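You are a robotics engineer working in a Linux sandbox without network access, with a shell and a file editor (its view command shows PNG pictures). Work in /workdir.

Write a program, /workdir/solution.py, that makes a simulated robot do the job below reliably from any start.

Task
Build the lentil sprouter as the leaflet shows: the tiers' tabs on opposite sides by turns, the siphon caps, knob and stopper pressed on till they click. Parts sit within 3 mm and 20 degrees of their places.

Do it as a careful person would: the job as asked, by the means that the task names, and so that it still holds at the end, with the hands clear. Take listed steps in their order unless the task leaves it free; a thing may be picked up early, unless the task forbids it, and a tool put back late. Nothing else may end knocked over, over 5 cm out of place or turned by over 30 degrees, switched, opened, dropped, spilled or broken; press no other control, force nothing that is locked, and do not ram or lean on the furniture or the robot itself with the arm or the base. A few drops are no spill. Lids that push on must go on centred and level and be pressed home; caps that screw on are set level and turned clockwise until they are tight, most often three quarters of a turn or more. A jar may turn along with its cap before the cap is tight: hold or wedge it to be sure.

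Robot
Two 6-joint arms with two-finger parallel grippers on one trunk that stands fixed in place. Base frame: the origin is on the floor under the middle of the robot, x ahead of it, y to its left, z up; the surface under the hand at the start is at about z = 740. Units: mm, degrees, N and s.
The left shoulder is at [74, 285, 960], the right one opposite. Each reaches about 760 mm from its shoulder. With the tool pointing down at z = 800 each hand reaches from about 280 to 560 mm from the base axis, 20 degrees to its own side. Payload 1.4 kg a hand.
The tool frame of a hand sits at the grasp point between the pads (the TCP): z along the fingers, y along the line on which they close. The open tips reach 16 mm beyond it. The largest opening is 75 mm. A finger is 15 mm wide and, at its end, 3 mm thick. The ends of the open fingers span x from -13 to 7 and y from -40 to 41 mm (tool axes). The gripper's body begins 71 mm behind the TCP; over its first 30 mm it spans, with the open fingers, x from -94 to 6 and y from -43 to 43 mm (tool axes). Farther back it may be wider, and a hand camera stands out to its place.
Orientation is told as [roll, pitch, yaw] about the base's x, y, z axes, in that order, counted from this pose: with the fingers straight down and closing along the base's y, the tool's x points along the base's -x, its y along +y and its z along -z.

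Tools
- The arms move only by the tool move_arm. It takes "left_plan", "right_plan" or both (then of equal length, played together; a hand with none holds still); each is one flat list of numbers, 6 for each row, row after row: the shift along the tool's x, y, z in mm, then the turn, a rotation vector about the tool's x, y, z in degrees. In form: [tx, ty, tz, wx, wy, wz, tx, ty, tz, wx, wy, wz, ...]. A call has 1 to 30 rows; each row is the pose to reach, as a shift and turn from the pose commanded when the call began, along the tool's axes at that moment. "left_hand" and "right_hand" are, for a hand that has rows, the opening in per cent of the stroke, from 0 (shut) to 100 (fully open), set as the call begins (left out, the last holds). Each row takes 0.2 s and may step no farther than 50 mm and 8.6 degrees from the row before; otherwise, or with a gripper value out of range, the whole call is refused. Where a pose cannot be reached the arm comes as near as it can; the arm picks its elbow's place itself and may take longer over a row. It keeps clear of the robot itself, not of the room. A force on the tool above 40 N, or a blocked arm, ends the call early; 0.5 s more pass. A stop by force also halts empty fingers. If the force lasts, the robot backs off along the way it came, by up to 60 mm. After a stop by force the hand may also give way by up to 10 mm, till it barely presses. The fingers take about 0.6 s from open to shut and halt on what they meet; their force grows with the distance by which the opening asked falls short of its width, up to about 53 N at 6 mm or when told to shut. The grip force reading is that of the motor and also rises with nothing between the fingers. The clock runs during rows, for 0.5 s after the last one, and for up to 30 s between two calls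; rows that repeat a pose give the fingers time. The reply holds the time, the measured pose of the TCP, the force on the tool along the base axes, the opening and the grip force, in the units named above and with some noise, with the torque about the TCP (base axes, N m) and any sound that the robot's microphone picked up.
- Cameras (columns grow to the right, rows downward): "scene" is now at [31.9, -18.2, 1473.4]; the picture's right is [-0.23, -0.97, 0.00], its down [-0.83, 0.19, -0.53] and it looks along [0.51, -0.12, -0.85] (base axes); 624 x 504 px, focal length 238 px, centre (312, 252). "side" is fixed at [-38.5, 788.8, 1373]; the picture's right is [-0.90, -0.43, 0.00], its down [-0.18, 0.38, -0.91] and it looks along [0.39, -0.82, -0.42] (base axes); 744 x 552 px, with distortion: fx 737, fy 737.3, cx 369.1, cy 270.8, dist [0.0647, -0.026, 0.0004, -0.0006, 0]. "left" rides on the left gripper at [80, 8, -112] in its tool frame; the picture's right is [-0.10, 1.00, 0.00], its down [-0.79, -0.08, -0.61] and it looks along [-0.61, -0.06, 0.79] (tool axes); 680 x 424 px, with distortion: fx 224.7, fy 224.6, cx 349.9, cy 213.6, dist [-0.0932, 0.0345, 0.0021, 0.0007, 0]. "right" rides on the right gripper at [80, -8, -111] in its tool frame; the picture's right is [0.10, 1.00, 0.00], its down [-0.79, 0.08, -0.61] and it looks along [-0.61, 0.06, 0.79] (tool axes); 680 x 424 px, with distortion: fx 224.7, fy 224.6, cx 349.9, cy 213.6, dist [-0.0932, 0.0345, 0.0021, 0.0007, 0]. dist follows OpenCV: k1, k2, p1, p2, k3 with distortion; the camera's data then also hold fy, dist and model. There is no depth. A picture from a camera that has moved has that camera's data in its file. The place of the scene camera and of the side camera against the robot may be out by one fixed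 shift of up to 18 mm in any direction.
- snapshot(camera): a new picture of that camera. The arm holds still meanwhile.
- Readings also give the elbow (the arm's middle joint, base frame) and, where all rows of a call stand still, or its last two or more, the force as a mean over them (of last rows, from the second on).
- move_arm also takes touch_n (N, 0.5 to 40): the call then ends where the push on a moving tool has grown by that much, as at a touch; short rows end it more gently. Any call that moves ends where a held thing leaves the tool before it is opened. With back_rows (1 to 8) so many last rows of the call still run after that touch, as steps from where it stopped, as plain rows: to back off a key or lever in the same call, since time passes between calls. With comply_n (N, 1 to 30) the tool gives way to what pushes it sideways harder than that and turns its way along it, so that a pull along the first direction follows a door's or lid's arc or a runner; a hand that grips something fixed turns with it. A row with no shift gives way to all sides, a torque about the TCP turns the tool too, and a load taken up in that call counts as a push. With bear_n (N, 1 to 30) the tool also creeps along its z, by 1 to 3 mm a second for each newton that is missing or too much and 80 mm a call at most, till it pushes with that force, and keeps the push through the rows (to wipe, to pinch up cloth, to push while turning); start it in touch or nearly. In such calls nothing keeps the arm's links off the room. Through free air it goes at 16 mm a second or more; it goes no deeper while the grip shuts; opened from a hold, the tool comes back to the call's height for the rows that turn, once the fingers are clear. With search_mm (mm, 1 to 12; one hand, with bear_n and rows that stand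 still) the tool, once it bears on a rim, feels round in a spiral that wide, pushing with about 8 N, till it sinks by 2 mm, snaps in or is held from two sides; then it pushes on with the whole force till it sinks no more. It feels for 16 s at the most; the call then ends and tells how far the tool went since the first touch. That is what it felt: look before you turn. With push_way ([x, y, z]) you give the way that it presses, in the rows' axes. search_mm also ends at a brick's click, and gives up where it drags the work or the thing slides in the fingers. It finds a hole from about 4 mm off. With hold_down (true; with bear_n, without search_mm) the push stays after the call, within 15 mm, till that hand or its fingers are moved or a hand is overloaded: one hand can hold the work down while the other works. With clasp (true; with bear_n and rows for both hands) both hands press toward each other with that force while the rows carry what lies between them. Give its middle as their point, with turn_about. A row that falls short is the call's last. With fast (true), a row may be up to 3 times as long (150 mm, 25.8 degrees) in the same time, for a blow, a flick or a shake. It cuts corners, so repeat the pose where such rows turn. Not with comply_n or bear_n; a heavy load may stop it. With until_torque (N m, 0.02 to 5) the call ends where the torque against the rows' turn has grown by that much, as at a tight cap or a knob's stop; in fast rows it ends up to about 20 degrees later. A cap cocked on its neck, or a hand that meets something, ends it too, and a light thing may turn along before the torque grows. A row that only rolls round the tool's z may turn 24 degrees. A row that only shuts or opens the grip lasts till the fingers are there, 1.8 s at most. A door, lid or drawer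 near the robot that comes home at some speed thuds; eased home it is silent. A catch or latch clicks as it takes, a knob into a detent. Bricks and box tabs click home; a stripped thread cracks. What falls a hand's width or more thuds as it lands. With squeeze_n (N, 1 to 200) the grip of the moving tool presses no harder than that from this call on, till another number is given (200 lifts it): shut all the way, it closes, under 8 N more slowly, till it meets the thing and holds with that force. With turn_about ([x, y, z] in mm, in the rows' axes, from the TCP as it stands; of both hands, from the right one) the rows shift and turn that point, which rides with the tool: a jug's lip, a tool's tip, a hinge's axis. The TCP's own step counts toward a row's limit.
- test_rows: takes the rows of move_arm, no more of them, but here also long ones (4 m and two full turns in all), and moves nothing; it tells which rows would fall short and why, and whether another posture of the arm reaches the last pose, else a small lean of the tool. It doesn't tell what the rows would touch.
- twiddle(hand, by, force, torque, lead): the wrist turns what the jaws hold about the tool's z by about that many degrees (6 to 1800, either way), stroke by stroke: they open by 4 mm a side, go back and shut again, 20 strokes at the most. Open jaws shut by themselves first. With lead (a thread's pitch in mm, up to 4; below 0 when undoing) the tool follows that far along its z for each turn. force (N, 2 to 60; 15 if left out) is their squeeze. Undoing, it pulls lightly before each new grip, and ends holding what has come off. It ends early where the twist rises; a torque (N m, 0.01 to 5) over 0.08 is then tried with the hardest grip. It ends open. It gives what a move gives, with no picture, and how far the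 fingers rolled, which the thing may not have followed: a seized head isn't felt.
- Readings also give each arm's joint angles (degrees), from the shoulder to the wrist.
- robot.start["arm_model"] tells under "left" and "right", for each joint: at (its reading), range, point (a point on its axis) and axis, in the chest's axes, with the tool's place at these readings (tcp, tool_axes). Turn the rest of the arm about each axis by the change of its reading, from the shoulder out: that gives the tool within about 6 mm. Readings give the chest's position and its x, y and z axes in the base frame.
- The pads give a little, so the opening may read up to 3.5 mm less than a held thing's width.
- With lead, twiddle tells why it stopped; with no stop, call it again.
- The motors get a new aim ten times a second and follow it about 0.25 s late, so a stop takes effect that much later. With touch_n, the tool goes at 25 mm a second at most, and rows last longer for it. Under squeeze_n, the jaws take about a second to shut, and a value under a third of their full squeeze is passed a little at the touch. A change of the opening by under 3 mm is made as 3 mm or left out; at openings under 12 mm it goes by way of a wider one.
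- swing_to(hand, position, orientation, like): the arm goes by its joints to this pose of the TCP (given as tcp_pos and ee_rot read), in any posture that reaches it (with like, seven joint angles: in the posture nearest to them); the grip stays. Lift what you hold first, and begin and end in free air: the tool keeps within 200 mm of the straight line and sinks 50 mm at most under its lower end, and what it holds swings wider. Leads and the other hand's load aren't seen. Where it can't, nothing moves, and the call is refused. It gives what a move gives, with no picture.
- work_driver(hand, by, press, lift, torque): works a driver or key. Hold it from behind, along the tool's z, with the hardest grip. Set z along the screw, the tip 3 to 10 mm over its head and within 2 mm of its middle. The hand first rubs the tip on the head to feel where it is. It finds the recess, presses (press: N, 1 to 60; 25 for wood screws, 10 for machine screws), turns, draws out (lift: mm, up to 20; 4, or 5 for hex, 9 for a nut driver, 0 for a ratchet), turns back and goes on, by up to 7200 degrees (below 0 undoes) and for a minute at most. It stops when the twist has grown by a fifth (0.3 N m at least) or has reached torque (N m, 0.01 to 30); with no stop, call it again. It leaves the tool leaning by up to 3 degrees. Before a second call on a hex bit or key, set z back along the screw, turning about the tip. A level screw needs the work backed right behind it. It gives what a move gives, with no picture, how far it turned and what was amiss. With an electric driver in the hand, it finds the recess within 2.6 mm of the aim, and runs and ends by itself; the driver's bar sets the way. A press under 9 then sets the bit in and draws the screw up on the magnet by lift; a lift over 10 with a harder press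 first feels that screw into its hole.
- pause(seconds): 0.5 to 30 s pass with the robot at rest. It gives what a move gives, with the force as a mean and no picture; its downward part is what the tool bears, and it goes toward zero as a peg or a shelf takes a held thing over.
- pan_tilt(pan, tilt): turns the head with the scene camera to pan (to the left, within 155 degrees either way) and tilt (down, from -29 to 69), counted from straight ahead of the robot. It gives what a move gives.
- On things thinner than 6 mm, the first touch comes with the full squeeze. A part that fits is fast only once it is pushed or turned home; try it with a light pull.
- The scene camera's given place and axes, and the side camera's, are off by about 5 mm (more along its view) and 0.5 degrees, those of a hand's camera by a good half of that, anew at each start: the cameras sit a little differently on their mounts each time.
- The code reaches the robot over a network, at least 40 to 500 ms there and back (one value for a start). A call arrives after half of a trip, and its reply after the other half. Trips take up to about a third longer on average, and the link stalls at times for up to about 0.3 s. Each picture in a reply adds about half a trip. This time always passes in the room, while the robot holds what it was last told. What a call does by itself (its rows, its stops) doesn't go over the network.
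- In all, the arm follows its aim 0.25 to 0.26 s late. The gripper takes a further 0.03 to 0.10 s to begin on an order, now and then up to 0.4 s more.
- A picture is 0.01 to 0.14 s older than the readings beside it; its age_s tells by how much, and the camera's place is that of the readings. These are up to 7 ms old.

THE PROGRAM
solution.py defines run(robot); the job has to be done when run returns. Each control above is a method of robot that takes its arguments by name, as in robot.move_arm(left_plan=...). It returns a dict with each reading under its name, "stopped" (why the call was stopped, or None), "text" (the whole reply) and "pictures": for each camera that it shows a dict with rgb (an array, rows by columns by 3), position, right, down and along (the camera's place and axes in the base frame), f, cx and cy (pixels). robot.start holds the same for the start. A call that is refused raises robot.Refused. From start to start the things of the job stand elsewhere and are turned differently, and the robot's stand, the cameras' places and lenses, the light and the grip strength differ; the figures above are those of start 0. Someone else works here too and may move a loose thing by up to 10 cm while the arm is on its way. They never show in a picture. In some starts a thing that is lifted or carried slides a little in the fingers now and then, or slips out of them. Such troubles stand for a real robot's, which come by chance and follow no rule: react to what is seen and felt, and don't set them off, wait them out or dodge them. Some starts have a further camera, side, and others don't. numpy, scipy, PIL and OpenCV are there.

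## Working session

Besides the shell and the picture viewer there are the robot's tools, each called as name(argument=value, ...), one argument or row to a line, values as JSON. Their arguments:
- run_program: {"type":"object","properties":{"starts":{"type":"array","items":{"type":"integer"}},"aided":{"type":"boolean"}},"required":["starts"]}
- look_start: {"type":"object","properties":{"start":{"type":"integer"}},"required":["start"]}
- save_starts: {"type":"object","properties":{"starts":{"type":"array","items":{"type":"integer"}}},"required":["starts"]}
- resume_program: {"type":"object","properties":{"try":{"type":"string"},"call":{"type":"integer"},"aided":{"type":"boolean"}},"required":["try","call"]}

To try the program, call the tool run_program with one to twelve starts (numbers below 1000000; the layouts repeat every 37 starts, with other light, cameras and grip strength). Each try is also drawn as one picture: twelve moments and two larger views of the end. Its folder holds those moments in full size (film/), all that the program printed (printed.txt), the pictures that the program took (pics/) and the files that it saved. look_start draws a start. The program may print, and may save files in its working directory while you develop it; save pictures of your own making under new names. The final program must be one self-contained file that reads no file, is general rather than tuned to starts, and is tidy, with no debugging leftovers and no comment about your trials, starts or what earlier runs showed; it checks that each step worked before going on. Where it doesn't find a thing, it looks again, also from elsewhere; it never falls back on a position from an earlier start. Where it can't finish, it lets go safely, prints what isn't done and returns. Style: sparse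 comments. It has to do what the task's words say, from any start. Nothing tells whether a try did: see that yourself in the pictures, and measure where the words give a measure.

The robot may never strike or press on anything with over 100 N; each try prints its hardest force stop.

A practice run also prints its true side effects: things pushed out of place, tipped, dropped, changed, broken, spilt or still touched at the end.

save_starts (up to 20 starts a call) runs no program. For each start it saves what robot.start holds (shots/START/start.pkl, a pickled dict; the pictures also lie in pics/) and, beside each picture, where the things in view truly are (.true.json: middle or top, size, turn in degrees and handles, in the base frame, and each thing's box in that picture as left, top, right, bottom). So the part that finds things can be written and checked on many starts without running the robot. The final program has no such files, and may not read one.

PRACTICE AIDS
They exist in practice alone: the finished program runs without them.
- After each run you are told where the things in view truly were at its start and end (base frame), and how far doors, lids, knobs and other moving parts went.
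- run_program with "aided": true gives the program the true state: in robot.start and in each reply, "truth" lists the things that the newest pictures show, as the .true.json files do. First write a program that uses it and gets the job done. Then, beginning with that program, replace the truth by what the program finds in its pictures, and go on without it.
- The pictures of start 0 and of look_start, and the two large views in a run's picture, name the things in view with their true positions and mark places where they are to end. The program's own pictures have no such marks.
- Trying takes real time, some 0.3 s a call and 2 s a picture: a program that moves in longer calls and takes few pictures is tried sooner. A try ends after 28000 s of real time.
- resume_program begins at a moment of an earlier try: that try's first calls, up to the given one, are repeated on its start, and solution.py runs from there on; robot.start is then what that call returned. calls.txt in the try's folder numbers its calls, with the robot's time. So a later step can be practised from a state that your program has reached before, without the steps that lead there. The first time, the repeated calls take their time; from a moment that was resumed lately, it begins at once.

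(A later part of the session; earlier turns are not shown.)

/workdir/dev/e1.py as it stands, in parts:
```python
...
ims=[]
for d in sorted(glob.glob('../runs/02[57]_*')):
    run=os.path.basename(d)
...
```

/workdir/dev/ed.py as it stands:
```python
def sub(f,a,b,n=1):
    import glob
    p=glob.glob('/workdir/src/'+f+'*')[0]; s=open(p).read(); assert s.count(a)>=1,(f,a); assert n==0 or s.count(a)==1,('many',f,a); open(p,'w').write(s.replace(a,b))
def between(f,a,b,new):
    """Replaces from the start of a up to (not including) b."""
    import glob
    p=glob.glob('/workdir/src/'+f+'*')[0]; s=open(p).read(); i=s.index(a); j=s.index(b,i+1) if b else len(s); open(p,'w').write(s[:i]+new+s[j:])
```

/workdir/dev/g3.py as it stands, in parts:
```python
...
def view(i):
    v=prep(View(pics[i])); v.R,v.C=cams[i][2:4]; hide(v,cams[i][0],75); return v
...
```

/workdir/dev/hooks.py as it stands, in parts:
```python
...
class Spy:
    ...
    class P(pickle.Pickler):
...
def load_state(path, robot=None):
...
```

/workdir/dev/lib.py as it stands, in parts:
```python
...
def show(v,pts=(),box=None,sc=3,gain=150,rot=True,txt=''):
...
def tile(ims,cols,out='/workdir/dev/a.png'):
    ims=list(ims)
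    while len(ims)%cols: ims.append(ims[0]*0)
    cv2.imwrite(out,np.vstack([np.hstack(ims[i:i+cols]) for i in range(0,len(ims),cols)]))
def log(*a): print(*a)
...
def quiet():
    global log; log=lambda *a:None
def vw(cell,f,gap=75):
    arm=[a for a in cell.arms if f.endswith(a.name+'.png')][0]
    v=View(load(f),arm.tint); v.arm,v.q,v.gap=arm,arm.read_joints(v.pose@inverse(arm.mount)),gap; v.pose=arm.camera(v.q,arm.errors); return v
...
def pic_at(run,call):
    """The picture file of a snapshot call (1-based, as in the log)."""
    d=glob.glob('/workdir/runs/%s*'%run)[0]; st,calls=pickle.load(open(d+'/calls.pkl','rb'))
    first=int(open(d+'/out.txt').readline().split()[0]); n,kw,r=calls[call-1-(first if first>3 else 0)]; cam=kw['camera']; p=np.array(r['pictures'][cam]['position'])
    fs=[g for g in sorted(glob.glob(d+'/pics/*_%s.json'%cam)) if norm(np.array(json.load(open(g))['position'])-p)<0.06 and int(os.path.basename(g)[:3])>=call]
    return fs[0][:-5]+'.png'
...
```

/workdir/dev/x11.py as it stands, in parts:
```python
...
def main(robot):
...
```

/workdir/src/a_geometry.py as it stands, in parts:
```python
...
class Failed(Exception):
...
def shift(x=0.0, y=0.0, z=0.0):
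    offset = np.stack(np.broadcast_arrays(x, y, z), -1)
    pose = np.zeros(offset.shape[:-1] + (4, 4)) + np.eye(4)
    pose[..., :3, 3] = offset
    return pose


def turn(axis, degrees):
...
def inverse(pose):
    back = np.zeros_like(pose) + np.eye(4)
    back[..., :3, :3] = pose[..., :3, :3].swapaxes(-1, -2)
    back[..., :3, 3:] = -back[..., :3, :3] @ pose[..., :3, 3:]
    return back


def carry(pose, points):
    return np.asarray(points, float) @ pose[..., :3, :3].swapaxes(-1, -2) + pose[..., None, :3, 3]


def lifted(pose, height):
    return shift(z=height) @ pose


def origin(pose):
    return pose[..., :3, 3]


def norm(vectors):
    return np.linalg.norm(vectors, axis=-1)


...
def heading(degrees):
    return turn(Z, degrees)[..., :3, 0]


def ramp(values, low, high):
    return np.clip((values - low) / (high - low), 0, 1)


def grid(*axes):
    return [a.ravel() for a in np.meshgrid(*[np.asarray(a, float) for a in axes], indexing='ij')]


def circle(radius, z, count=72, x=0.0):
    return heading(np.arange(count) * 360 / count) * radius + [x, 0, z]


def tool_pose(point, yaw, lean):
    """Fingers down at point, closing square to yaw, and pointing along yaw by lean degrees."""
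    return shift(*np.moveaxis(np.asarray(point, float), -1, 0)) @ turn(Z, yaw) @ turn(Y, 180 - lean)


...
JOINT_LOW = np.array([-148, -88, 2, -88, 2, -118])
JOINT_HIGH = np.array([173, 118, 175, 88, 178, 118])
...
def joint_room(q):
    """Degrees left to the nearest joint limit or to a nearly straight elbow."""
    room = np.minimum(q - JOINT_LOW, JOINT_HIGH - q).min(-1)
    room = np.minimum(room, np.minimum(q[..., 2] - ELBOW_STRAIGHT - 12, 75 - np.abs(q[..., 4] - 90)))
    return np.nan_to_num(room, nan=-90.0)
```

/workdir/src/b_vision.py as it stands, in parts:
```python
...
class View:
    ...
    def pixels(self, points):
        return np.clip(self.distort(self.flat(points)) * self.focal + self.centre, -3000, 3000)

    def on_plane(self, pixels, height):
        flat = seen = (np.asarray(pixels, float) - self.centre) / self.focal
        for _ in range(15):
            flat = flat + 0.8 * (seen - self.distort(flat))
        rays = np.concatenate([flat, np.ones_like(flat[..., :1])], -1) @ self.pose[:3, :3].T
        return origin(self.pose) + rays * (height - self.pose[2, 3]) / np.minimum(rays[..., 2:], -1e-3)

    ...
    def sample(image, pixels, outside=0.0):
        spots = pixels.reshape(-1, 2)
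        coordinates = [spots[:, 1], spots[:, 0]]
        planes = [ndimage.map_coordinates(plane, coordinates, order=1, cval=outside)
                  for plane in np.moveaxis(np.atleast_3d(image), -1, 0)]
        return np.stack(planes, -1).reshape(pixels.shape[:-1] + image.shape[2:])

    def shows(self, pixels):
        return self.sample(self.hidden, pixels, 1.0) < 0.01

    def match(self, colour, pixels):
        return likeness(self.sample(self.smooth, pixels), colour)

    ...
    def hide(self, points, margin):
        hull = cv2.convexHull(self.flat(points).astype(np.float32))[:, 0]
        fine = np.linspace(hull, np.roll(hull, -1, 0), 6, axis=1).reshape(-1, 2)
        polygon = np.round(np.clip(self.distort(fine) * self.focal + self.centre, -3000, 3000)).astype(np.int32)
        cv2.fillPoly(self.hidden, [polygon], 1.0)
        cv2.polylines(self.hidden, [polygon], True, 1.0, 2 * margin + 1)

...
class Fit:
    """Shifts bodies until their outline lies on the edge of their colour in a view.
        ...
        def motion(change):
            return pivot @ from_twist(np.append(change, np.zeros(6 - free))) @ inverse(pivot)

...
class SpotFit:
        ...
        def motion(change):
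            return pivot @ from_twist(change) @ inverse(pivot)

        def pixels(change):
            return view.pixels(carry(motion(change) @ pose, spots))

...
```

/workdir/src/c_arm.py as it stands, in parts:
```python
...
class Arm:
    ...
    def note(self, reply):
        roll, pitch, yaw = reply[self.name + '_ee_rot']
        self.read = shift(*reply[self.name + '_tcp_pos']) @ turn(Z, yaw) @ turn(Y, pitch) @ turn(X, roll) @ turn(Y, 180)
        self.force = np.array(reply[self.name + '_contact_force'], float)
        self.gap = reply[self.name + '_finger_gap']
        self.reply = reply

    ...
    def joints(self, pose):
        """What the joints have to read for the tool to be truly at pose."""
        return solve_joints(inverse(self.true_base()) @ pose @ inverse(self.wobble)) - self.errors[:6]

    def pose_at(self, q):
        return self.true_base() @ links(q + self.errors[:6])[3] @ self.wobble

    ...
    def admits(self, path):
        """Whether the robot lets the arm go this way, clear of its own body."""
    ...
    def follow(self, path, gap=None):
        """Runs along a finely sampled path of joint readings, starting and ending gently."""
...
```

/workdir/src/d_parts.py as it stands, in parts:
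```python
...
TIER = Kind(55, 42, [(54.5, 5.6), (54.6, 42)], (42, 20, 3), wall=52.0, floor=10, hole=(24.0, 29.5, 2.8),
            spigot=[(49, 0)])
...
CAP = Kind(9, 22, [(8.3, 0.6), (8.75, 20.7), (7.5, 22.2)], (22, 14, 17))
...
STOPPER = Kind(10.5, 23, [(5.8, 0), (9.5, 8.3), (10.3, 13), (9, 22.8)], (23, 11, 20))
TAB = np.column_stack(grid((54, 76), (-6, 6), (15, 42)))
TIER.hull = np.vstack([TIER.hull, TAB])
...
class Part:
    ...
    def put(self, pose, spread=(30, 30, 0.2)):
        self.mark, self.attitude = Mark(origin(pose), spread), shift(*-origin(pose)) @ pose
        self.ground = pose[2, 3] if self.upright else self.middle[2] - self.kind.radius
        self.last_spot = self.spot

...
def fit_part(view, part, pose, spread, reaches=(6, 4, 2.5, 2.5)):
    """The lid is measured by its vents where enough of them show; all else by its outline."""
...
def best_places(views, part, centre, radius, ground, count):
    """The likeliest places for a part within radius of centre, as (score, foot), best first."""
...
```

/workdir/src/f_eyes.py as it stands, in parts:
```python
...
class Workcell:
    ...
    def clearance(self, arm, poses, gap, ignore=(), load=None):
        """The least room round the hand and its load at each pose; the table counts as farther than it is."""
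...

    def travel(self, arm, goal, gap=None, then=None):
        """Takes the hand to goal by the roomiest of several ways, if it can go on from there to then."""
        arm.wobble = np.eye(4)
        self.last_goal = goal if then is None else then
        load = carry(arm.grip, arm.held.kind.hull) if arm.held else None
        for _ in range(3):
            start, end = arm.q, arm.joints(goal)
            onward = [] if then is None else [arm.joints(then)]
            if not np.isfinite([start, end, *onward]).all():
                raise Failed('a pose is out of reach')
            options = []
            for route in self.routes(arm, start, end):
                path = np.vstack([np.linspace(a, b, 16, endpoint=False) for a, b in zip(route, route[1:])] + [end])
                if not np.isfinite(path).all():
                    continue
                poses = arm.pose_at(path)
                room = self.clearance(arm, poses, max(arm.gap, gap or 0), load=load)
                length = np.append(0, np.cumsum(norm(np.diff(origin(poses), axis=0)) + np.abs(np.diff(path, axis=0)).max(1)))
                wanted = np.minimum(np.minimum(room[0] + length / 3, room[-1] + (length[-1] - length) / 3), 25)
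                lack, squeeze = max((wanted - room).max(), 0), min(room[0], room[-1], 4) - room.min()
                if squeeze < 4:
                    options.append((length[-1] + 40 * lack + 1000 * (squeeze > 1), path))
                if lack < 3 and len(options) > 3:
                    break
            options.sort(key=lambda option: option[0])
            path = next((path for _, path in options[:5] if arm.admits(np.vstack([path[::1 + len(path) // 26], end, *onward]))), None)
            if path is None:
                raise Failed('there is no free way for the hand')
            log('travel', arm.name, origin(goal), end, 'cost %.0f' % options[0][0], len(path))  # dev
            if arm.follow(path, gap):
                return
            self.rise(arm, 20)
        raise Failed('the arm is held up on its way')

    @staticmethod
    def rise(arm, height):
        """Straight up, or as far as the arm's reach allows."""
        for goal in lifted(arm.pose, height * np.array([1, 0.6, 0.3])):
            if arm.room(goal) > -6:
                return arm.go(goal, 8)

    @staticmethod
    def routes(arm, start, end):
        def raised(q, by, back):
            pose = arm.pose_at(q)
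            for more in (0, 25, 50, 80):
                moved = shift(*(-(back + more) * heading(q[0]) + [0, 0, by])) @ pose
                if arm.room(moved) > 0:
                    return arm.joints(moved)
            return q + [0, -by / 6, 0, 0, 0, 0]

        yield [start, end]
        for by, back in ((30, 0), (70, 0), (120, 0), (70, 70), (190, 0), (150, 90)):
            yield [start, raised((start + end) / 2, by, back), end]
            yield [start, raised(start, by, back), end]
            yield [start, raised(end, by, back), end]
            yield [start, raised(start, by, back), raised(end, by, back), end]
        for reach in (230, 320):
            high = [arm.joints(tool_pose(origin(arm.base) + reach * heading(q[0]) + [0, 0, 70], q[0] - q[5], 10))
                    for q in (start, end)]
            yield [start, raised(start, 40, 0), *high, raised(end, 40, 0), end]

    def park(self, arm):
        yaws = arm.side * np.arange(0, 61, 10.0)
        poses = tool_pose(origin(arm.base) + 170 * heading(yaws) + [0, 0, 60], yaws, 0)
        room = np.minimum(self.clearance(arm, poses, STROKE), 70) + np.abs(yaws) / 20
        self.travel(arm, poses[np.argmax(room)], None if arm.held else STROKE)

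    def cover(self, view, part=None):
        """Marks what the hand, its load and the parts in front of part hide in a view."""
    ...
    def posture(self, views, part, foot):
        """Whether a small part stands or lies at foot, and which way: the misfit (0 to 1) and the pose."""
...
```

View /workdir/runs/027_start7/film.png

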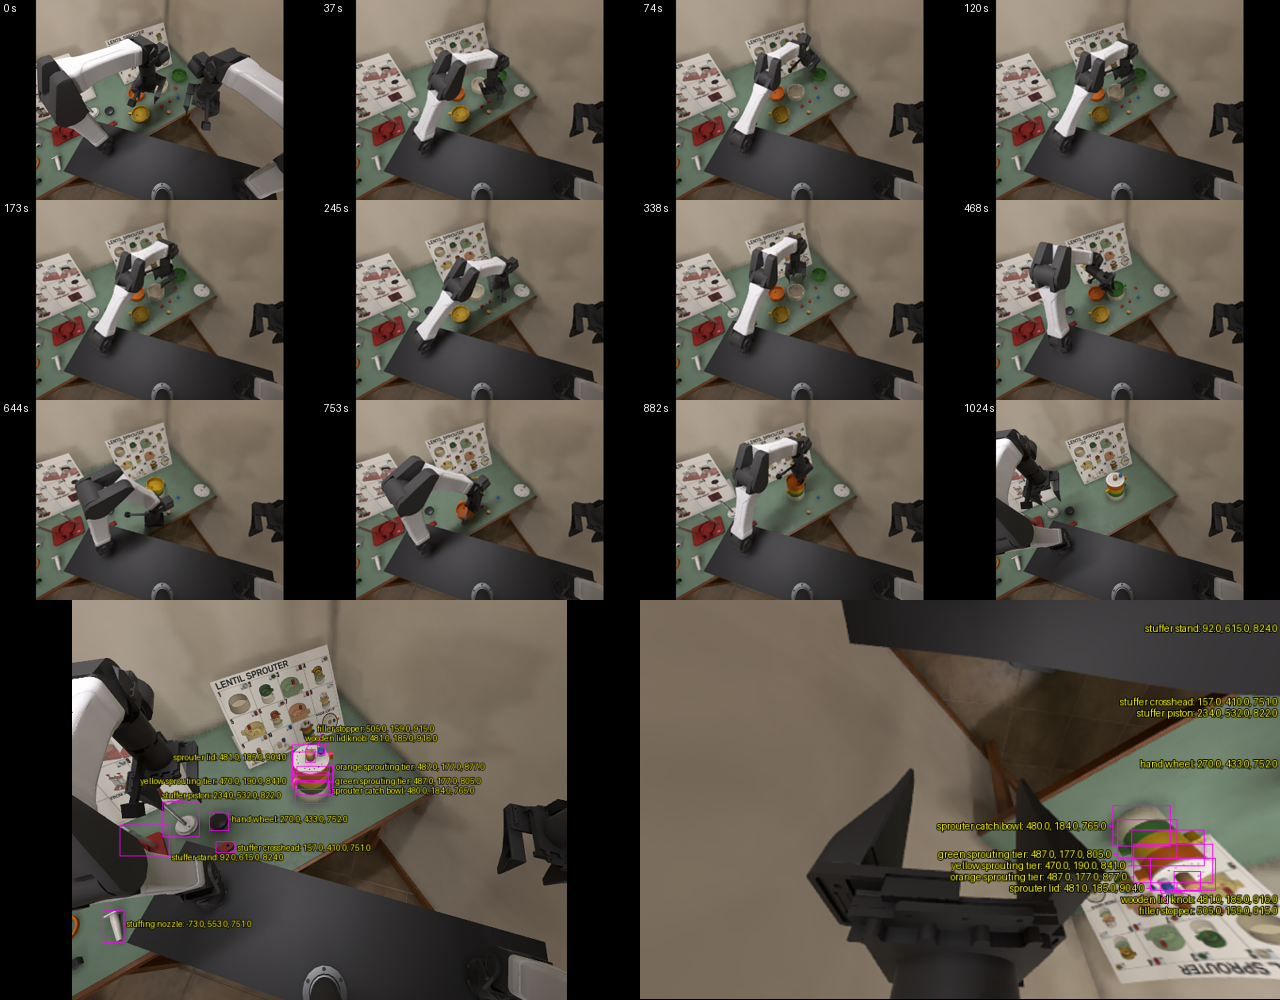

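```bash
cd /workdir/dev; awk '$1>=74 && $1<=100' ../runs/027_start7/out.txt | grep -E "sight green|turn |travel|find g" | cut -c1-150 | head -24; grep -E "nested|TRUTH yellow|TRUTH green|turn yellow|turn green|turn orange|DONE|TROUBLE|straighten" ../runs/027_start7/out.txt | awk '$1>284' | cut -c1-130
```

```text
 74  100.2 travel left [656.79  61.88 838.48] [-20.02  70.93  31.65  39.27  91.95  -2.13] cost 338 17
 76  105.2     sight green tier   d 199 shown 1.00 q 0.93 [-1.04  2.7   0.33]
 76  105.2     turn green tier d 207 strength 0.18 rival 0.09 yaw 21.0 -> 21.7 r 23.2
 77  105.2 travel left [633.77 115.24 872.02] [-11.76  60.82  42.71  45.   115.28  29.22] cost 99 17
 79  108.2     sight green tier   d 255 shown 1.00 q 0.93 [ 1.79 -0.48  0.46]
 79  108.2     turn green tier d 241 strength 0.17 rival 0.14 yaw 49.5 -> 62.9 r 26.4
 80  108.2 travel left [603.18  38.84 871.98] [-28.17  60.44  43.26  44.72  68.78 -33.09] cost 149 17
 82  112.4     sight green tier   d 259 shown 1.00 q 0.97 [ 1.2  -1.63 -0.02]
 82  112.4     turn green tier d 275 strength 0.10 rival 0.01 yaw 19.5 -> 19.8 r 25.3
 83  112.4 travel left [638.83  84.73 855.19] [-16.45  60.51  47.98  34.9  103.78  12.48] cost 107 17
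 85  116.1     sight green tier   d 229 shown 1.00 q 0.94 [1.46 0.65 0.19]
 85  116.1     turn green tier d 217 strength 0.18 rival 0.16 yaw 85.5 -> 79.2 r 23.1
 86  116.1 travel left [501.32 161.84 854.7 ] [-17.95  60.15  42.6   79.11  91.94  24.55] cost 203 17
 89  119.5 travel left [507.43 183.11 854.7 ] [-10.47  60.28  42.41  79.19  91.77 -27.98] cost 77 17
 92  124.0 travel left [654.3   74.25 823.07] [-16.98  69.69  37.34  36.24 103.45  12.06] cost 232 17
 95  128.3 travel left [646.47  54.63 823.07] [-22.99  69.54  37.56  36.15  80.64 -15.97] cost 52 17
 98  131.2 travel left [475.56   4.75 844.34] [-33.05  64.65  35.11  72.46  89.19 -19.6 ] cost 218 17
288  373.2     turn green tier d 208 strength 0.18 rival 0.05 yaw 21.0 -> 19.6 r 24.0
291  376.3     turn green tier d 247 strength 0.18 rival 0.12 yaw 46.5 -> 57.0 r 24.9
294  380.5     turn green tier d 275 strength 0.12 rival 0.02 yaw 21.0 -> 21.4 r 25.4
297  384.1     turn green tier d 236 strength 0.23 rival 0.19 yaw 21.0 -> 20.9 r 23.7
330  427.3     turn green tier d 208 strength 0.34 rival 0.10 yaw 21.0 -> 21.0 r 24.0
355  464.2 straighten [ 0.24  0.84 -0.  ] [-0.04 -0.54 -0.11]
360  473.1     turn green tier d 202 strength 0.61 rival 0.09 yaw 307.5 -> -52.1 r 23.1
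360  473.1 nested [ 1.49 -0.31 -1.45] tilt [0.09 0.03] q 0.88 yaw -52.1 of -45.5
361  473.1 TRUTH green sprouting tier [479.44 184.55 805.  ] yaw -49.0 tilt 0 [784.0, 826.0]
361  473.1 DONE stacking the green tier
380  497.1     turn green tier d 170 strength 0.53 rival 0.08 yaw 310.5 -> -50.2 r 23.4
388  508.9 straighten [-0.77  0.59 -0.  ] [-0.1   0.44  0.12]
391  512.1 TRUTH green sprouting tier [479.44 184.55 805.  ] yaw -49.0 tilt 0 [784.0, 826.0]
391  512.1 DONE pressing a cap into the green tier
394  516.3     turn yellow tier d 195 strength 1.18 rival 0.06 yaw 99.0 -> 99.2 r 24.1
410  538.8 straighten [ 0.05 -0.47 -0.  ] [-0.05  0.47  0.  ]
415  544.8     turn yellow tier d 184 strength 1.10 rival 0.08 yaw 130.5 -> 130.6 r 24.2
415  544.8 nested [-0.19  0.74  1.17] tilt [-0.37  0.26] q 0.98 yaw 130.6 of 129.8
416  544.8 TRUTH green sprouting tier [479.44 185.55 805.  ] yaw -49.0 tilt 0 [784.0, 826.0]
416  544.8 TRUTH yellow sprouting tier [479.69 185.57 841.  ] yaw 132.0 tilt 0 [820.0, 862.0]
416  544.8 DONE stacking the yellow tier
419  549.9 TROUBLE neither hand can take the siphon cap 
423  552.3 TROUBLE neither hand can take the siphon cap 
427  555.0 TROUBLE neither hand can take the siphon cap 
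431  557.9 TROUBLE neither hand can take the siphon cap 
495  655.3     turn yellow tier d 176 strength 1.14 rival 0.38 yaw 129.0 -> 129.7 r 23.9
509  674.9 straighten [ 0.3   0.55 -0.  ] [-0.3  -0.55  0.  ]
512  678.6 TRUTH yellow sprouting tier [480.56 185.45 841.  ] yaw 131.0 tilt 0 [820.0, 862.0]
512  678.6 DONE pressing a cap into the yellow tier
516  688.4     turn orange tier d 204 strength 0.51 rival 0.01 yaw 54.0 -> 54.5 r 23.1
526  700.9 TROUBLE there is no free way for the hand 
541  726.1     turn orange tier d 192 strength 0.94 rival 0.13 yaw 298.5 -> -61.1 r 24.0
552  744.9 TROUBLE there is no free way for the hand 
567  766.9     turn orange tier d 195 strength 0.95 rival 0.04 yaw 43.5 -> 42.7 r 23.7
585  795.8 straighten [ 0.29  0.07 -0.  ] [-0.29 -0.07  0.  ]
590  802.7     turn orange tier d 205 strength 0.46 rival 0.04 yaw 310.5 -> -49.9 r 23.5
590  802.7 nested [ 0.18 -0.15  0.21] tilt [-0.37  0.18] q 0.92 yaw -49.9 of -50.3
591  802.7 TRUTH yellow sprouting tier [478.48 184.7  841.  ] yaw 148.0 tilt 0 [820.0, 862.0]
591  802.7 DONE stacking the orange tier
603  820.9 TROUBLE there is no free way for the hand 
632  869.9     turn orange tier d 167 strength 0.52 rival 0.01 yaw 310.5 -> -49.4 r 23.5
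639  880.4 straighten [-0.29  0.16 -0.  ] [ 0.29 -0.16  0.  ]
642  883.8 DONE pressing a cap into the orange tier
666  913.8 straighten [-1.13  0.43 -0.  ] [-0.37 -0.5   0.31]
671  921.0 nested [-0.97 -1.43 -0.23] tilt [ 0.01 -0.08] q 1.00 yaw -48.7 of -49.4
672  921.0 DONE putting the lid on
705  967.1 straighten [-0.99 -0.23 -0.  ] [ 0.58 -0.58 -0.06]
708  970.7 DONE pressing the knob on
740 1013.5 straighten [-2.59 -0.77 -0.  ] [ 1.68 -0.75 -0.06]
743 1017.0 DONE pressing the stopper on
```

```bash
cd /workdir/dev; awk '($1>=512 && $1<=580) || ($1>=592 && $1<=606)' ../runs/027_start7/out.txt | grep -v -E " sight | look |TRUTH sip|TRUTH sprouter c" | sed -E 's/ err \[[^]]*\]//; s/None None \[\]//' | cut -c1-190
```

```text
512  678.6 TRUTH yellow sprouting tier [480.56 185.45 841.  ] yaw 131.0 tilt 0 [820.0, 862.0]
512  678.6 DONE pressing a cap into the yellow tier
513  678.6 travel left [450.96 308.12 844.6 ] [  4.53  31.44  94.33  48.58  84.66 -43.46] cost 420 49
514  683.9   play left 19 {} -> [445.65 262.15 939.12] F [ 2.1 -0.4  0.2] gap 32.0 
515  688.4   play left 19 {} -> [452.06 307.82 846.86] F [-0.6 -0.6  0.8] gap 32.0 
516  688.4     turn orange tier d 204 strength 0.51 rival 0.01 yaw 54.0 -> 54.5 r 23.1
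516  688.4 choose left orange tier 166 merit 254 of 469, cost 0 lean 15 [  5.35  26.33 120.07  27.99  78.23 -61.67] [-7.68 41.31 66.49 61.15 99.29 28.38]
517  688.4 travel left [392.83 319.16 819.51] [  5.25  20.81 116.94  36.57  78.25 -61.73] cost 89 17
518  691.8   play left 6 {'left_hand': 32.0} -> [391.67 318.28 817.72] F [ 1.9  0.9 -1.1] gap 23.8 
520  693.6   play left 3 {'touch_n': 5.0} -> [393.63 320.15 806.13] F [-0.3  0.3  0.7] gap 23.8 
521  694.6   play left 1 {'touch_n': 5.0} -> [392.23 319.46 804.61] F [-0.9 -0.7  0.7] gap 23.8 
523  696.8   play left 5 {'touch_n': 5.0} -> [392.62 318.77 779.38] F [-1.8  0.1  0.7] gap 23.8 
525  699.0   play left 4 {'left_hand': 0.0} -> [393.06 320.24 779.07] F [-1.3  0.   0. ] gap 2.7 
525  699.0 grip orange tier [-1.31 -0.23  0.58 -0.22  0.18 -0.11]
526  700.9   play left 6 {} -> [392.2  320.1  816.92] F [ 0.   0.9 -2.2] gap 2.7 
526  700.9 TROUBLE there is no free way for the hand 
527  700.9 TRUTH orange sprouting tier [432.41 308.71 799.  ] yaw 56.0 tilt 1 [777.0, 820.0]
528  703.2   play left 5 {} -> [391.09 319.97 855.96] F [ 0.6  0.2 -0.4] gap 2.7 
529  703.2 travel left [464.48 337.48 818.84] [  7.37  34.14  96.28  42.63 103.69  53.07] cost 1356 33
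530  709.9   play left 26 {} -> [464.53 338.09 820.44] F [ 1.  -0.2 -1.1] gap 2.7 
532  711.5   play left 2 {} -> [465.81 337.39 803.06] F [ 0.2  0.5 -0.6] gap 2.7 
533  715.4   play left 19 {'touch_n': 4} -> [465.68 337.1  777.63] F [ 0.  -0.9  1.2] gap 2.7 stopped in row 15 (left hand): the force on the tool changed by as much as was asked; the comman
534  716.8   play left 6 {'touch_n': 4} -> [466.07 337.71 777.69] F [ 0.5 -0.2  1.2] gap 2.7 stopped in row 3 (left hand): the force on the tool changed by as much as was asked; the commande
534  716.8 set down [ 1.76  0.16 -1.25]
535  716.8 TRUTH orange sprouting tier [419.85 306.57 762.  ] yaw -59.0 tilt 1 [740.0, 784.0]
536  718.8   play left 4 {'left_hand': 32.0} -> [464.86 337.03 776.84] F [ 0.8 -0.6  0.1] gap 23.8 
537  720.5   play left 5 {} -> [464.8  337.12 815.56] F [ 0.3 -0.3 -0.7] gap 23.8 
538  720.5 TRUTH orange sprouting tier [419.85 306.57 761.  ] yaw -59.0 tilt 0 [740.0, 782.0]
539  720.5 travel left [435.23 307.64 844.36] [  4.57  28.28  99.41  46.66  84.68 -43.29] cost 212 33
540  726.1   play left 21 {} -> [435.46 308.12 846.42] F [ 0.2  0.6 -0.1] gap 23.8 
541  726.1     turn orange tier d 192 strength 0.94 rival 0.13 yaw 298.5 -> -61.1 r 24.0
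541  726.1 choose left orange tier 217 merit 254 of 469, cost 0 lean 10 [  2.31  25.25 121.93  36.81 101.16 100.23] [-17.24  27.49  88.36  62.87 101.42  69.48]
542  726.1 travel left [376.47 314.37 818.98] [  2.27  19.59 118.91  45.48 101.15 100.2 ] cost 524 17
543  731.8   play left 17 {'left_hand': 32.0} -> [381.13 324.62 835.2 ] F [ 0.5  0.7 -0.5] gap 23.8 
544  735.9   play left 17 {'left_hand': 32.0} -> [376.04 315.05 818.65] F [ 1.8  0.6 -0.3] gap 23.8 
546  737.8   play left 3 {'touch_n': 5.0} -> [376.94 313.81 805.69] F [-1.3  1.   1.5] gap 23.8 
547  738.7   play left 1 {'touch_n': 5.0} -> [376.94 313.1  803.68] F [ 0.2 -0.2  1.2] gap 23.8 
549  740.9   play left 5 {'touch_n': 5.0} -> [376.05 313.69 779.06] F [-0.5  0.1  0.7] gap 23.8 
551  743.2   play left 4 {'left_hand': 0.0} -> [375.95 312.99 779.17] F [ 1.4 -0.2  1.4] gap 3.1 
551  743.2 grip orange tier [-1.03  0.86 -0.17  0.19  0.12  0.1 ]
552  744.9   play left 5 {} -> [374.29 312.48 817.17] F [-0.1 -0.1 -1.5] gap 3.1 
552  744.9 TROUBLE there is no free way for the hand 
553  744.9 TRUTH orange sprouting tier [417.7  308.48 799.  ] yaw -58.0 tilt 1 [777.0, 821.0]
554  747.4   play left 6 {} -> [374.92 313.11 856.38] F [-0.6  0.6 -1.4] gap 3.1 
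555  747.4 travel left [313.71 138.35 819.19] [-28.83  16.13 123.83  32.94  87.21 -31.74] cost 1117 17
556  753.3   play left 23 {} -> [315.01 138.23 820.09] F [ 1.8  0.8 -1.2] gap 3.1 
558  755.1   play left 2 {} -> [314.44 137.74 801.25] F [-1.   0.8 -1. ] gap 3.1 
559  758.7   play left 18 {'touch_n': 4} -> [314.11 138.08 778.65] F [0.  0.3 1.4] gap 3.1 stopped in row 15 (left hand): the force on the tool changed by as much as was asked; the commanded
560  759.9   play left 6 {'touch_n': 4} -> [313.9  137.68 778.64] F [-0.1  0.3  0.5] gap 3.1 stopped in row 2 (left hand): the force on the tool changed by as much as was asked; the commande
560  759.9 set down [ 0.03 -0.75 -0.67]
561  759.9 TRUTH orange sprouting tier [310.69 196.18 761.  ] yaw 43.0 tilt 0 [740.0, 783.0]
562  761.9   play left 4 {'left_hand': 32.0} -> [313.93 138.47 778.5 ] F [ 0.7 -0.4 -0.3] gap 23.8 
563  763.9   play left 6 {} -> [313.92 139.19 817.65] F [ 0.8  0.4 -0.3] gap 23.8 
564  763.9 TRUTH orange sprouting tier [310.69 196.18 761.  ] yaw 43.0 tilt 0 [740.0, 782.0]
565  763.9 travel left [340.96 181.58 841.25] [-20.64  23.21 109.    49.64  92.02  -1.09] cost 263 17
566  766.9   play left 7 {} -> [341.45 180.99 843.09] F [-1.   0.9  0.2] gap 23.8 
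567  766.9     turn orange tier d 195 strength 0.95 rival 0.04 yaw 43.5 -> 42.7 r 23.7
567  766.9 choose left orange tier 196 merit 250 of 465, cost 0 lean 25 [-31.77  21.84 128.21  20.97  69.68 -65.77] [-15.98  20.62  99.68  42.77 108.59  38.17]
568  766.9 travel left [343.23 143.29 819.49] [-31.66  15.58 125.21  30.16  69.65 -65.65] cost 150 17
569  772.0   play left 14 {'left_hand': 32.0} -> [341.48 144.37 818.36] F [ 0.7 -0.2 -0.6] gap 23.8 
571  773.9   play left 3 {'touch_n': 5.0} -> [343.78 142.41 806.4 ] F [-0.1 -0.1  0.8] gap 23.8 
572  774.8   play left 1 {'touch_n': 5.0} -> [342.89 142.44 804.08] F [-0.3  0.2  0.6] gap 23.8 
574  777.2   play left 5 {'touch_n': 5.0} -> [343.43 143.21 779.61] F [ 0.1 -0.5  0.7] gap 23.8 
576  779.5   play left 4 {'left_hand': 0.0} -> [343.36 142.8  779.55] F [-0.2 -0.4  1.6] gap 2.7 
576  779.5 grip orange tier [-0.43  0.08  0.08  0.12  0.19 -0.04]
577  781.4   play left 6 {} -> [344.17 142.07 817.48] F [-0.1  0.3 -0.8] gap 2.7 
578  781.4 travel left [437.48 154.35 935.59] [-15.91  18.8   92.89  51.26 108.84  38.14] cost 2470 33
579  787.8   play left 26 {} -> [435.03 156.07 934.09] F [1.5 0.  0.2] gap 2.7 
580  787.8   held orange tier Fit shown 0.81 q 0.95 [-0.85  1.08  0.57] [ 0.53 -0.56]
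592  802.7 travel left [369.16 102.11 826.45] [-40.29  16.43 127.25  13.97  59.61 -52.73] cost 421 33
593  807.4   play left 13 {} -> [368.83 101.44 824.16] F [ 1.2 -0.9 -0.9] gap 23.5 
594  807.4     end [400.42 111.05 748.97] facing 0.63 width 13.0 ratio 0.60
594  807.4 choose left siphon cap 3 merit 232 of 461, cost -14 lean 48 [-28.2   28.39 147.18 -41.86  89.6   -4.64] [ 10.77  39.78 115.92  20.94  61.67  98.94]
595  807.4 travel left [390.39 115.95 797.38] [-27.94  17.82 146.39 -30.35  89.6   -4.57] cost 625 17
596  812.5   play left 11 {'left_hand': 42.666666666666664} -> [391.17 115.85 798.66] F [-0.3  0.   0.9] gap 31.6 
598  814.8   play left 4 {'touch_n': 5.0} -> [390.27 115.96 776.34] F [ 0.3  0.1 -1. ] gap 31.6 
600  816.9   play left 4 {'touch_n': 5.0} -> [390.23 115.73 757.35] F [-1.3 -0.9  1.6] gap 31.6 
602  819.1   play left 4 {'left_hand': 0.0} -> [391.58 115.77 758.55] F [ 0.7  0.2 -0.3] gap 17.0 
602  819.1 grip siphon cap [ 1.25 -0.    1.17 -0.18 -0.17  0.11]
603  820.9   play left 5 {} -> [391.57 116.26 796.97] F [-0.4  0.3 -0.6] gap 17.0 
603  820.9 TROUBLE there is no free way for the hand 
605  823.7   play left 6 {} -> [391.16 115.96 836.95] F [ 1.1 -0.8 -0.8] gap 17.0 
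606  823.7 travel left [313.34 168.37 804.42] [-49.87  24.53 130.41  32.89  63.55  75.52] cost 324 17
```

```bash
cd /workdir/dev; cat > e2.py <<'E'
exec(open('lib.py').read())
ims=[]
for run,k,yaw in (('027_start7',76,20),('027_start7',79,20),('027_start7',82,20),('027_start7',394,101),('027_start7',516,56),('027_start7',590,-49)):
    d='../runs/'+run; f=pic_at(run,k)
    sts=[s for s in sorted(glob.glob(d+'/state_*')) if int(os.path.basename(s)[6:9])<=k+1]
    c=load_state(sts[-1]); v=vw(c,f); p=c.tiers[0 if k<100 else 1 if k<400 else 2]
    fit=fit_part(v,p,p.pose,(10,10,3),(12,8,4,2.5,2.5)); pose=shift(*origin(fit.motion@p.pose))@turn(Z,yaw)
    ims.append(show(v,[carry(pose,TAB)],(v.pixels(origin(pose)+[0,0,25]),200,170),sc=2))
tile(ims,3)
E
python e2.py
```

```text
(no output)
```

View /workdir/dev/a.png

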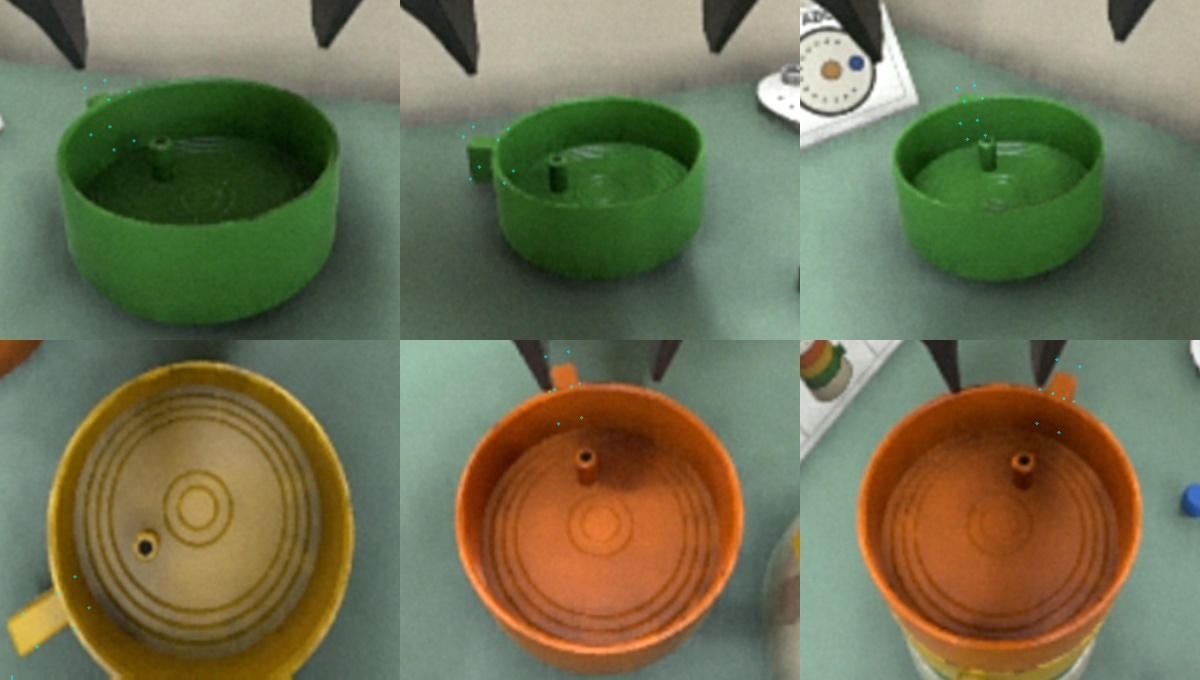

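```bash
cd /workdir/dev; cat > e3.py <<'E'
exec(open('lib.py').read())
import time
from scipy.optimize import minimize
data=[]
for run,k,yaw in (('027_start7',79,20),('027_start7',394,101),('027_start7',516,56),('027_start7',590,-49),('027_start7',415,132),('027_start7',567,43),('027_start7',541,-59),('027_start7',360,-49)):
    d='../runs/'+run; f=pic_at(run,k)
    sts=[s for s in sorted(glob.glob(d+'/state_*')) if int(os.path.basename(s)[6:9])<=k+1]
    c=load_state(sts[-1]); v=vw(c,f); p=c.tiers[0 if k<370 else 1 if k<420 else 2]
    if k in (541,567): p.put(shift(*((419.8,306.5,740) if k==541 else (310.7,196.2,740)))@shift(*(p.mark.point-[434.4,308.7,740])))
    fit=fit_part(v,p,p.pose,(10,10,3),(12,8,4,2.5,2.5)); pose=shift(*origin(fit.motion@p.pose))
    c.cover(v); v.hide(carry(pose,TIER.body),1)
    u=v.pixels(carry(pose@turn(Z,yaw),[(65,0,25)]))[0]
    px=np.column_stack(grid(np.arange(-30,30)+round(u[0]),np.arange(-30,30)+round(u[1])))
    px=px[v.shows(px)]; data.append((v,pose,yaw,px,v.match(p.colour,px)))
def err(x,out=False):
    e=0
    for i,(v,pose,yaw,px,m) in enumerate(data):
        box=np.column_stack(grid((52,x[0]),(-x[1],x[1]),(x[2],x[3])))
        hull=cv2.convexHull(v.pixels(carry(pose@turn(Z,yaw+x[4+i]),box)).astype(np.float32))[:,0]
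        a,b=hull,np.roll(hull,-1,0); n=(b-a)[:,::-1]*[1,-1]; n/=norm(n)[:,None]+1e-9
        dist=((px[:,None]-a)*n).sum(-1).max(1); e+=((ramp(-dist,-1,1)-m)**2).sum()
    return e
r=minimize(err,[75,4.5,15,35]+[0]*len(data),method='Powell',options=dict(maxfev=2500)); print(r.x,r.fun)
arm=c.main; poses=arm.pose_at(arm.q+np.random.randn(2000,6)*10); t=time.time(); c.clearance(arm,poses,24,load=TIER.hull); print(time.time()-t)
E
python e3.py
```

```text
[75.18  6.13 12.22 34.64 -1.72 -1.44 -0.84  0.03 -2.31 -1.52 -0.64 -1.32] 122.83681171174915
0.4126303195953369
```

```bash
cd /workdir/dev; python - <<'E'
from ed import *
sub('d', "TAB = np.column_stack(grid((54, 76), (-6, 6), (15, 42)))", "TAB = np.column_stack(grid((54, 76), (-6, 6), (12, 37)))")
between('f', "    def travel(self", "    @staticmethod\n    def rise", '''    def travel(self, arm, goal, gap=None, then=None):
        """Takes the hand to goal by a roomy way, if it can go on from there to then."""
        arm.wobble = np.eye(4)
        self.last_goal = goal if then is None else then
        for _ in range(3):
            ends = arm.joints(np.array([goal] if then is None else [goal, then]))
            if not np.isfinite(ends).all():
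                raise Failed('a pose is out of reach')
            paths = self.plan(arm, ends[0], max(arm.gap, gap or 0))
            path = next((path for path in paths if arm.admits(np.vstack([path[::2], ends[1:]]))), None)
            if path is None:
                raise Failed('there is no free way for the hand')
            if arm.follow(path, gap):
                return
            self.rise(arm, 20)
        raise Failed('the arm is held up on its way')

    def plan(self, arm, end, gap):
        """Paths of joint readings, best first. Each has three waypoints, which are varied while room is lacking."""
        start, load = arm.q, carry(arm.grip, arm.held.kind.hull) if arm.held else None
        blend = np.maximum(1 - np.abs(np.linspace(0, 4, 49)[:, None] - np.arange(5)), 0)

        def judge(routes):
            paths = blend @ routes
            poses = arm.pose_at(paths)
            room = self.clearance(arm, poses, gap, load=load)
            length = np.cumsum(norm(np.diff(origin(poses), axis=1)) + np.abs(np.diff(paths, axis=1)).max(-1), 1)
            length = np.pad(length, ((0, 0), (1, 0)))
            wanted = np.minimum(room[:, :1] + length / 3, room[:, -1:] + (length[:, -1:] - length) / 3)
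            lack = np.maximum(np.minimum(wanted, 25) - room, 0)
            cramp = np.maximum(min(joint_room(routes[0, ::4]).min(), 3) - joint_room(routes).min(1), 0)
            worst = (lack * np.where(room < 8, 2, 1)).max(1) + 3 * cramp
            return length[:, -1] + 30 * worst + 30 * lack.mean(1), worst

        routes = np.array([[start, *waypoints, end] for waypoints in self.waypoints(arm, start, end)])
        routes = routes[np.isfinite(routes).all((1, 2))]
        costs, lacks = judge(routes)
        random = np.random.default_rng(0)
        for size in np.geomspace(16, 3, 16):
            if lacks[np.argmin(costs)] < 4:
                break
            trials = routes[np.argsort(costs)[random.geometric(0.25, 32).clip(1, len(costs)) - 1]]
            change = random.normal(size=(32, 3, 6)) * (random.random((32, 3, 1)) < 0.6) + random.normal(size=(32, 1, 6))
            trials[:, 1:4] += change * size * [0.5, 0.5, 0.7, 1, 1, 1.5] * (random.random((32, 1, 6)) < 0.6)
            trials[:, 1:4] = np.clip(trials[:, 1:4], JOINT_LOW + 4, JOINT_HIGH - 4)
            routes, costs, lacks = map(np.concatenate, zip((routes, costs, lacks), (trials, *judge(trials))))
        order = np.argsort(costs)
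        log('travel', arm.name, origin(arm.pose_at(end)), end, 'cost %.0f lack %.0f of %d' % (costs[order[0]], lacks[order[0]], len(costs)))  # dev
        order = order[lacks[order] < 20]
        return blend @ routes[order[np.unique(np.geomspace(1, len(order), 6).astype(int)) - 1]] if len(order) else []

''')
between('f', "    @staticmethod\n    def routes", "    def park(", '''    @staticmethod
    def waypoints(arm, start, end):
        def raised(q, by, back):
            poses = lifted(shift(*np.outer(-heading(q[0]), back + np.array([0, 25, 50, 80]))) @ arm.pose_at(q), by)
            reached = arm.room(poses) > 3
            return arm.joints(poses[np.argmax(reached)]) if reached.any() else q + [0, -by / 6, 0, 0, 0, 0]

        yield np.linspace(start, end, 5)[1:4]
        for by, back in ((30, 0), (70, 0), (120, 0), (70, 70), (190, 0), (150, 90)):
            first, middle, last = (raised(q, by, back) for q in (start, (start + end) / 2, end))
            yield (start + middle) / 2, middle, (middle + end) / 2
            yield np.linspace(first, end, 4)[:3]
            yield np.linspace(start, last, 4)[1:]
            yield np.linspace(first, last, 3)
        for reach in (230, 320):
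            q = (start + end) / 2
            high = arm.joints(tool_pose(origin(arm.base) + reach * heading(q[0]) + [0, 0, 70], q[0] - q[5], 10))
            yield raised(start, 60, 0), high, raised(end, 60, 0)

''')
E
cat > e4.py <<'E'
exec(open('lib.py').read())
import time
d='../runs/027_start7'; st,calls=pickle.load(open(d+'/calls.pkl','rb'))
def setup(state,k,part,grip_from,place=None):
    c=load_state(glob.glob(d+'/state_%s*'%state)[0]); arm=c.main
    if place is not None: part(c).put(place)
    arm.note(calls[grip_from-1][2]); p=part(c); arm.held,arm.grip=p,inverse(arm.pose)@p.pose; p.mark=None
    arm.note(calls[k-1][2]); return c,arm
c,arm=setup('512',526,lambda c:c.tiers[2],525)
for end in ([-7.68,41.31,66.49,61.15,99.29,28.38],):
    e=arm.joints(lifted(arm.pose_at(np.array(end)),40)); t=time.time(); P=c.plan(arm,e,3); print(time.time()-t,len(P))
    print(origin(arm.pose_at(P[0][::6]))); print(c.clearance(arm,arm.pose_at(P[0]),3,load=carry(arm.grip,TIER.hull)).round())
c,arm=setup('512',577,lambda c:c.tiers[2],576,shift(313,194,740)@turn(Z,43))
e=np.array([-15.91,18.8,92.89,51.26,108.84,38.14]); t=time.time(); P=c.plan(arm,e,3); print(time.time()-t,len(P))
print(origin(arm.pose_at(P[0][::6]))); print(c.clearance(arm,arm.pose_at(P[0]),3,load=carry(arm.grip,TIER.hull)).round())
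E
python e4.py
```

```text
travel left [517.55 221.55 935.43] [-7.68 41.45 57.16 70.34 99.29 28.38] cost 687 lack 4 of 315
2.7930307388305664 6
[[391.76 319.63 816.15]
 [382.03 357.55 854.99]
 [367.5  393.89 913.81]
 [409.36 371.43 949.58]
 [447.74 346.64 990.48]
 [456.48 300.13 972.18]
 [462.59 251.96 962.98]
 [488.97 238.55 948.13]
 [517.55 221.55 935.43]]
[ 8. 14. 15. 17. 21. 24. 26. 28. 31. 33. 36. 38. 36. 36. 35. 32. 31. 28. 25. 22. 22. 24. 25. 28. 31. 33. 36. 39. 41. 43. 45. 47. 50. 52. 54. 55. 56. 54. 53. 51. 49. 47. 46. 44. 42. 40. 38. 37. 35.]
travel left [437.25 153.71 935.86] [-15.91  18.8   92.89  51.26 108.84  38.14] cost 556 lack 1 of 251
2.37215518951416 6
[[343.83 141.59 817.81]
 [330.02 149.04 855.58]
 [313.38 161.42 911.25]
 [361.53 146.43 938.27]
 [405.39 134.18 966.65]
 [419.5  105.71 955.65]
 [440.65  79.15 963.53]
 [444.39 115.27 951.4 ]
 [437.25 153.71 935.86]]
[14. 17. 21. 24. 27. 30. 33. 33. 34. 36. 39. 42. 44. 38. 35. 34. 34. 33. 37. 37. 40. 44. 48. 54. 59. 53. 48. 44. 40. 37. 34. 31. 28. 27. 26. 25. 24. 25. 25. 26. 27. 28. 29. 30. 31. 31. 32. 27. 20.]
```

```bash
cd /workdir/dev; cat > e5.py <<'E'
exec(open('lib.py').read())
quiet()
def ratio(view,part,pose):
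    kind=part.kind; eye=origin(view.pose); mid=origin(pose@shift(z=kind.height/2))
    facing=pose[:3,2]@(eye-mid)/norm(eye-mid); z=kind.height*(facing>0)
    at=pose@shift(*grid((-1,0,1),(-1,0,1),[z]))
    light=view.rgb.max(-1)
    bore=view.sample(light,view.pixels(carry(at,circle(1.8,0,8)))).mean(1)
    rim=np.median(view.sample(light,view.pixels(carry(at,circle(7,0,16)))),1)
    rim2=np.percentile(view.sample(light,view.pixels(carry(at,circle(6.6,0,16)))),30,axis=1)
    return facing,(bore/rim)[4],(bore/rim).min(),(bore/rim2).min()
for d in sorted(glob.glob('../runs/02[57]_*')):
    run=os.path.basename(d); L=open(d+'/out.txt').read().split('\n')
    for i,l in enumerate(L):
        w=l.split()
        lying=len(w)>2 and w[2]=='end'
        if lying or (w[2:6]==['choose','right','siphon','cap'] or w[2:6]==['choose','left','siphon','cap']) and ' end ' not in L[i-1] and int(w[6])>50:
            k=int(w[0])
            try: f=pic_at(run,k)
            except Exception: continue
            sts=[s for s in sorted(glob.glob(d+'/state_*')) if int(os.path.basename(s)[6:9])<=k]
            c=load_state(sts[-1]); v=vw(c,f); part=Part('c',CAP,'red')
            if lying: p=np.array(l[l.index('[')+1:l.index(']')].split(),float); p[2]=740
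            else: p=v.on_plane(v.pixels(origin(v.pose@inverse(c.main.mount)@shift(*origin(c.main.mount)*[1,0,1])@turn(Y,-12)@shift(z=200))),750); p[2]=740
            pl=best_places([v],part,p,40,'table',1)
            if not pl: continue
            m,pose=c.posture([v],part,pl[0][1])
            if not lying: pose=shift(*pl[0][1])
            pose=Fit(v,[carry(pose,CAP.body)],'red',(5,5,1)).motion@pose
            print(run,k,'L' if lying else 'S',w[-1] if lying else '',np.array(ratio(v,part,pose)))
E
python e5.py
```

```text
025_start0 60 S  [0.9  1.12 1.08 1.08]
025_start0 123 L 0.29 [-0.72  0.89  0.76  0.9 ]
025_start0 147 S  [0.96 1.18 1.16 1.2 ]
025_start0 349 L 0.13 [-0.73  0.31  0.22  0.26]
025_start0 372 L 0.45 [0.69 0.98 0.79 1.03]
025_start0 376 L 0.54 [0.71 0.98 0.93 1.1 ]
025_start0 381 L 0.08 [-0.76  0.24  0.18  0.23]
025_start1 58 S  [0.8  1.06 1.04 1.06]
025_start1 127 L 0.51 [-0.71  1.04  0.9   1.06]
025_start1 153 S  [0.97 1.24 1.22 1.19]
025_start1 269 L 0.41 [-0.75  1.07  0.93  1.08]
025_start1 291 S  [0.95 1.12 1.07 1.08]
025_start2 82 S  [0.88 1.1  1.07 1.05]
025_start2 113 S  [0.96 1.18 1.16 1.18]
025_start2 169 L 0.04 [-0.72  0.18  0.14  0.17]
025_start2 193 L 0.31 [-0.78  0.9   0.75  1.03]
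025_start2 216 S  [0.95 1.15 1.13 1.16]
025_start2 306 L 0.11 [-0.71  0.46  0.33  0.43]
025_start2 331 L 0.36 [0.75 1.01 0.81 1.1 ]
025_start2 357 S  [0.98 1.14 1.09 1.12]
025_start5 56 S  [0.96 1.15 1.14 1.16]
025_start5 139 L 0.10 [0.65 0.34 0.3  0.39]
025_start5 163 S  [1.   1.25 1.23 1.22]
025_start5 196 S  [1.   1.23 1.22 1.19]
025_start5 251 L 0.33 [-0.74  0.93  0.81  1.08]
025_start5 274 S  [0.99 1.24 1.23 1.2 ]
027_start4 68 S  [0.89 1.09 1.09 1.11]
027_start4 129 S  [0.94 1.11 1.09 1.08]
027_start4 221 L 0.27 [0.73 0.45 0.36 0.43]
027_start4 224 L 0.28 [0.81 0.51 0.42 0.46]
027_start4 248 S  [0.99 0.57 0.53 0.64]
027_start4 341 S  [0.99 0.55 0.52 0.63]
027_start4 489 S  [0.96 0.33 0.33 0.39]
027_start4 584 S  [0.99 0.54 0.54 0.64]
027_start4 678 S  [0.99 0.58 0.56 0.64]
027_start7 367 S  [0.96 1.11 1.1  1.1 ]
027_start7 419 L 0.52 [-0.77  1.03  0.97  1.2 ]
027_start7 423 L 0.54 [-0.71  1.06  1.03  1.17]
027_start7 427 L 0.63 [-0.5   1.15  1.06  1.2 ]
027_start7 431 L 0.47 [-0.79  1.14  1.01  1.17]
027_start7 436 L 0.12 [0.57 0.36 0.27 0.34]
027_start7 594 L 0.60 [0.64 0.96 0.91 1.17]
027_start7 619 S  [0.97 1.22 1.22 1.18]
```

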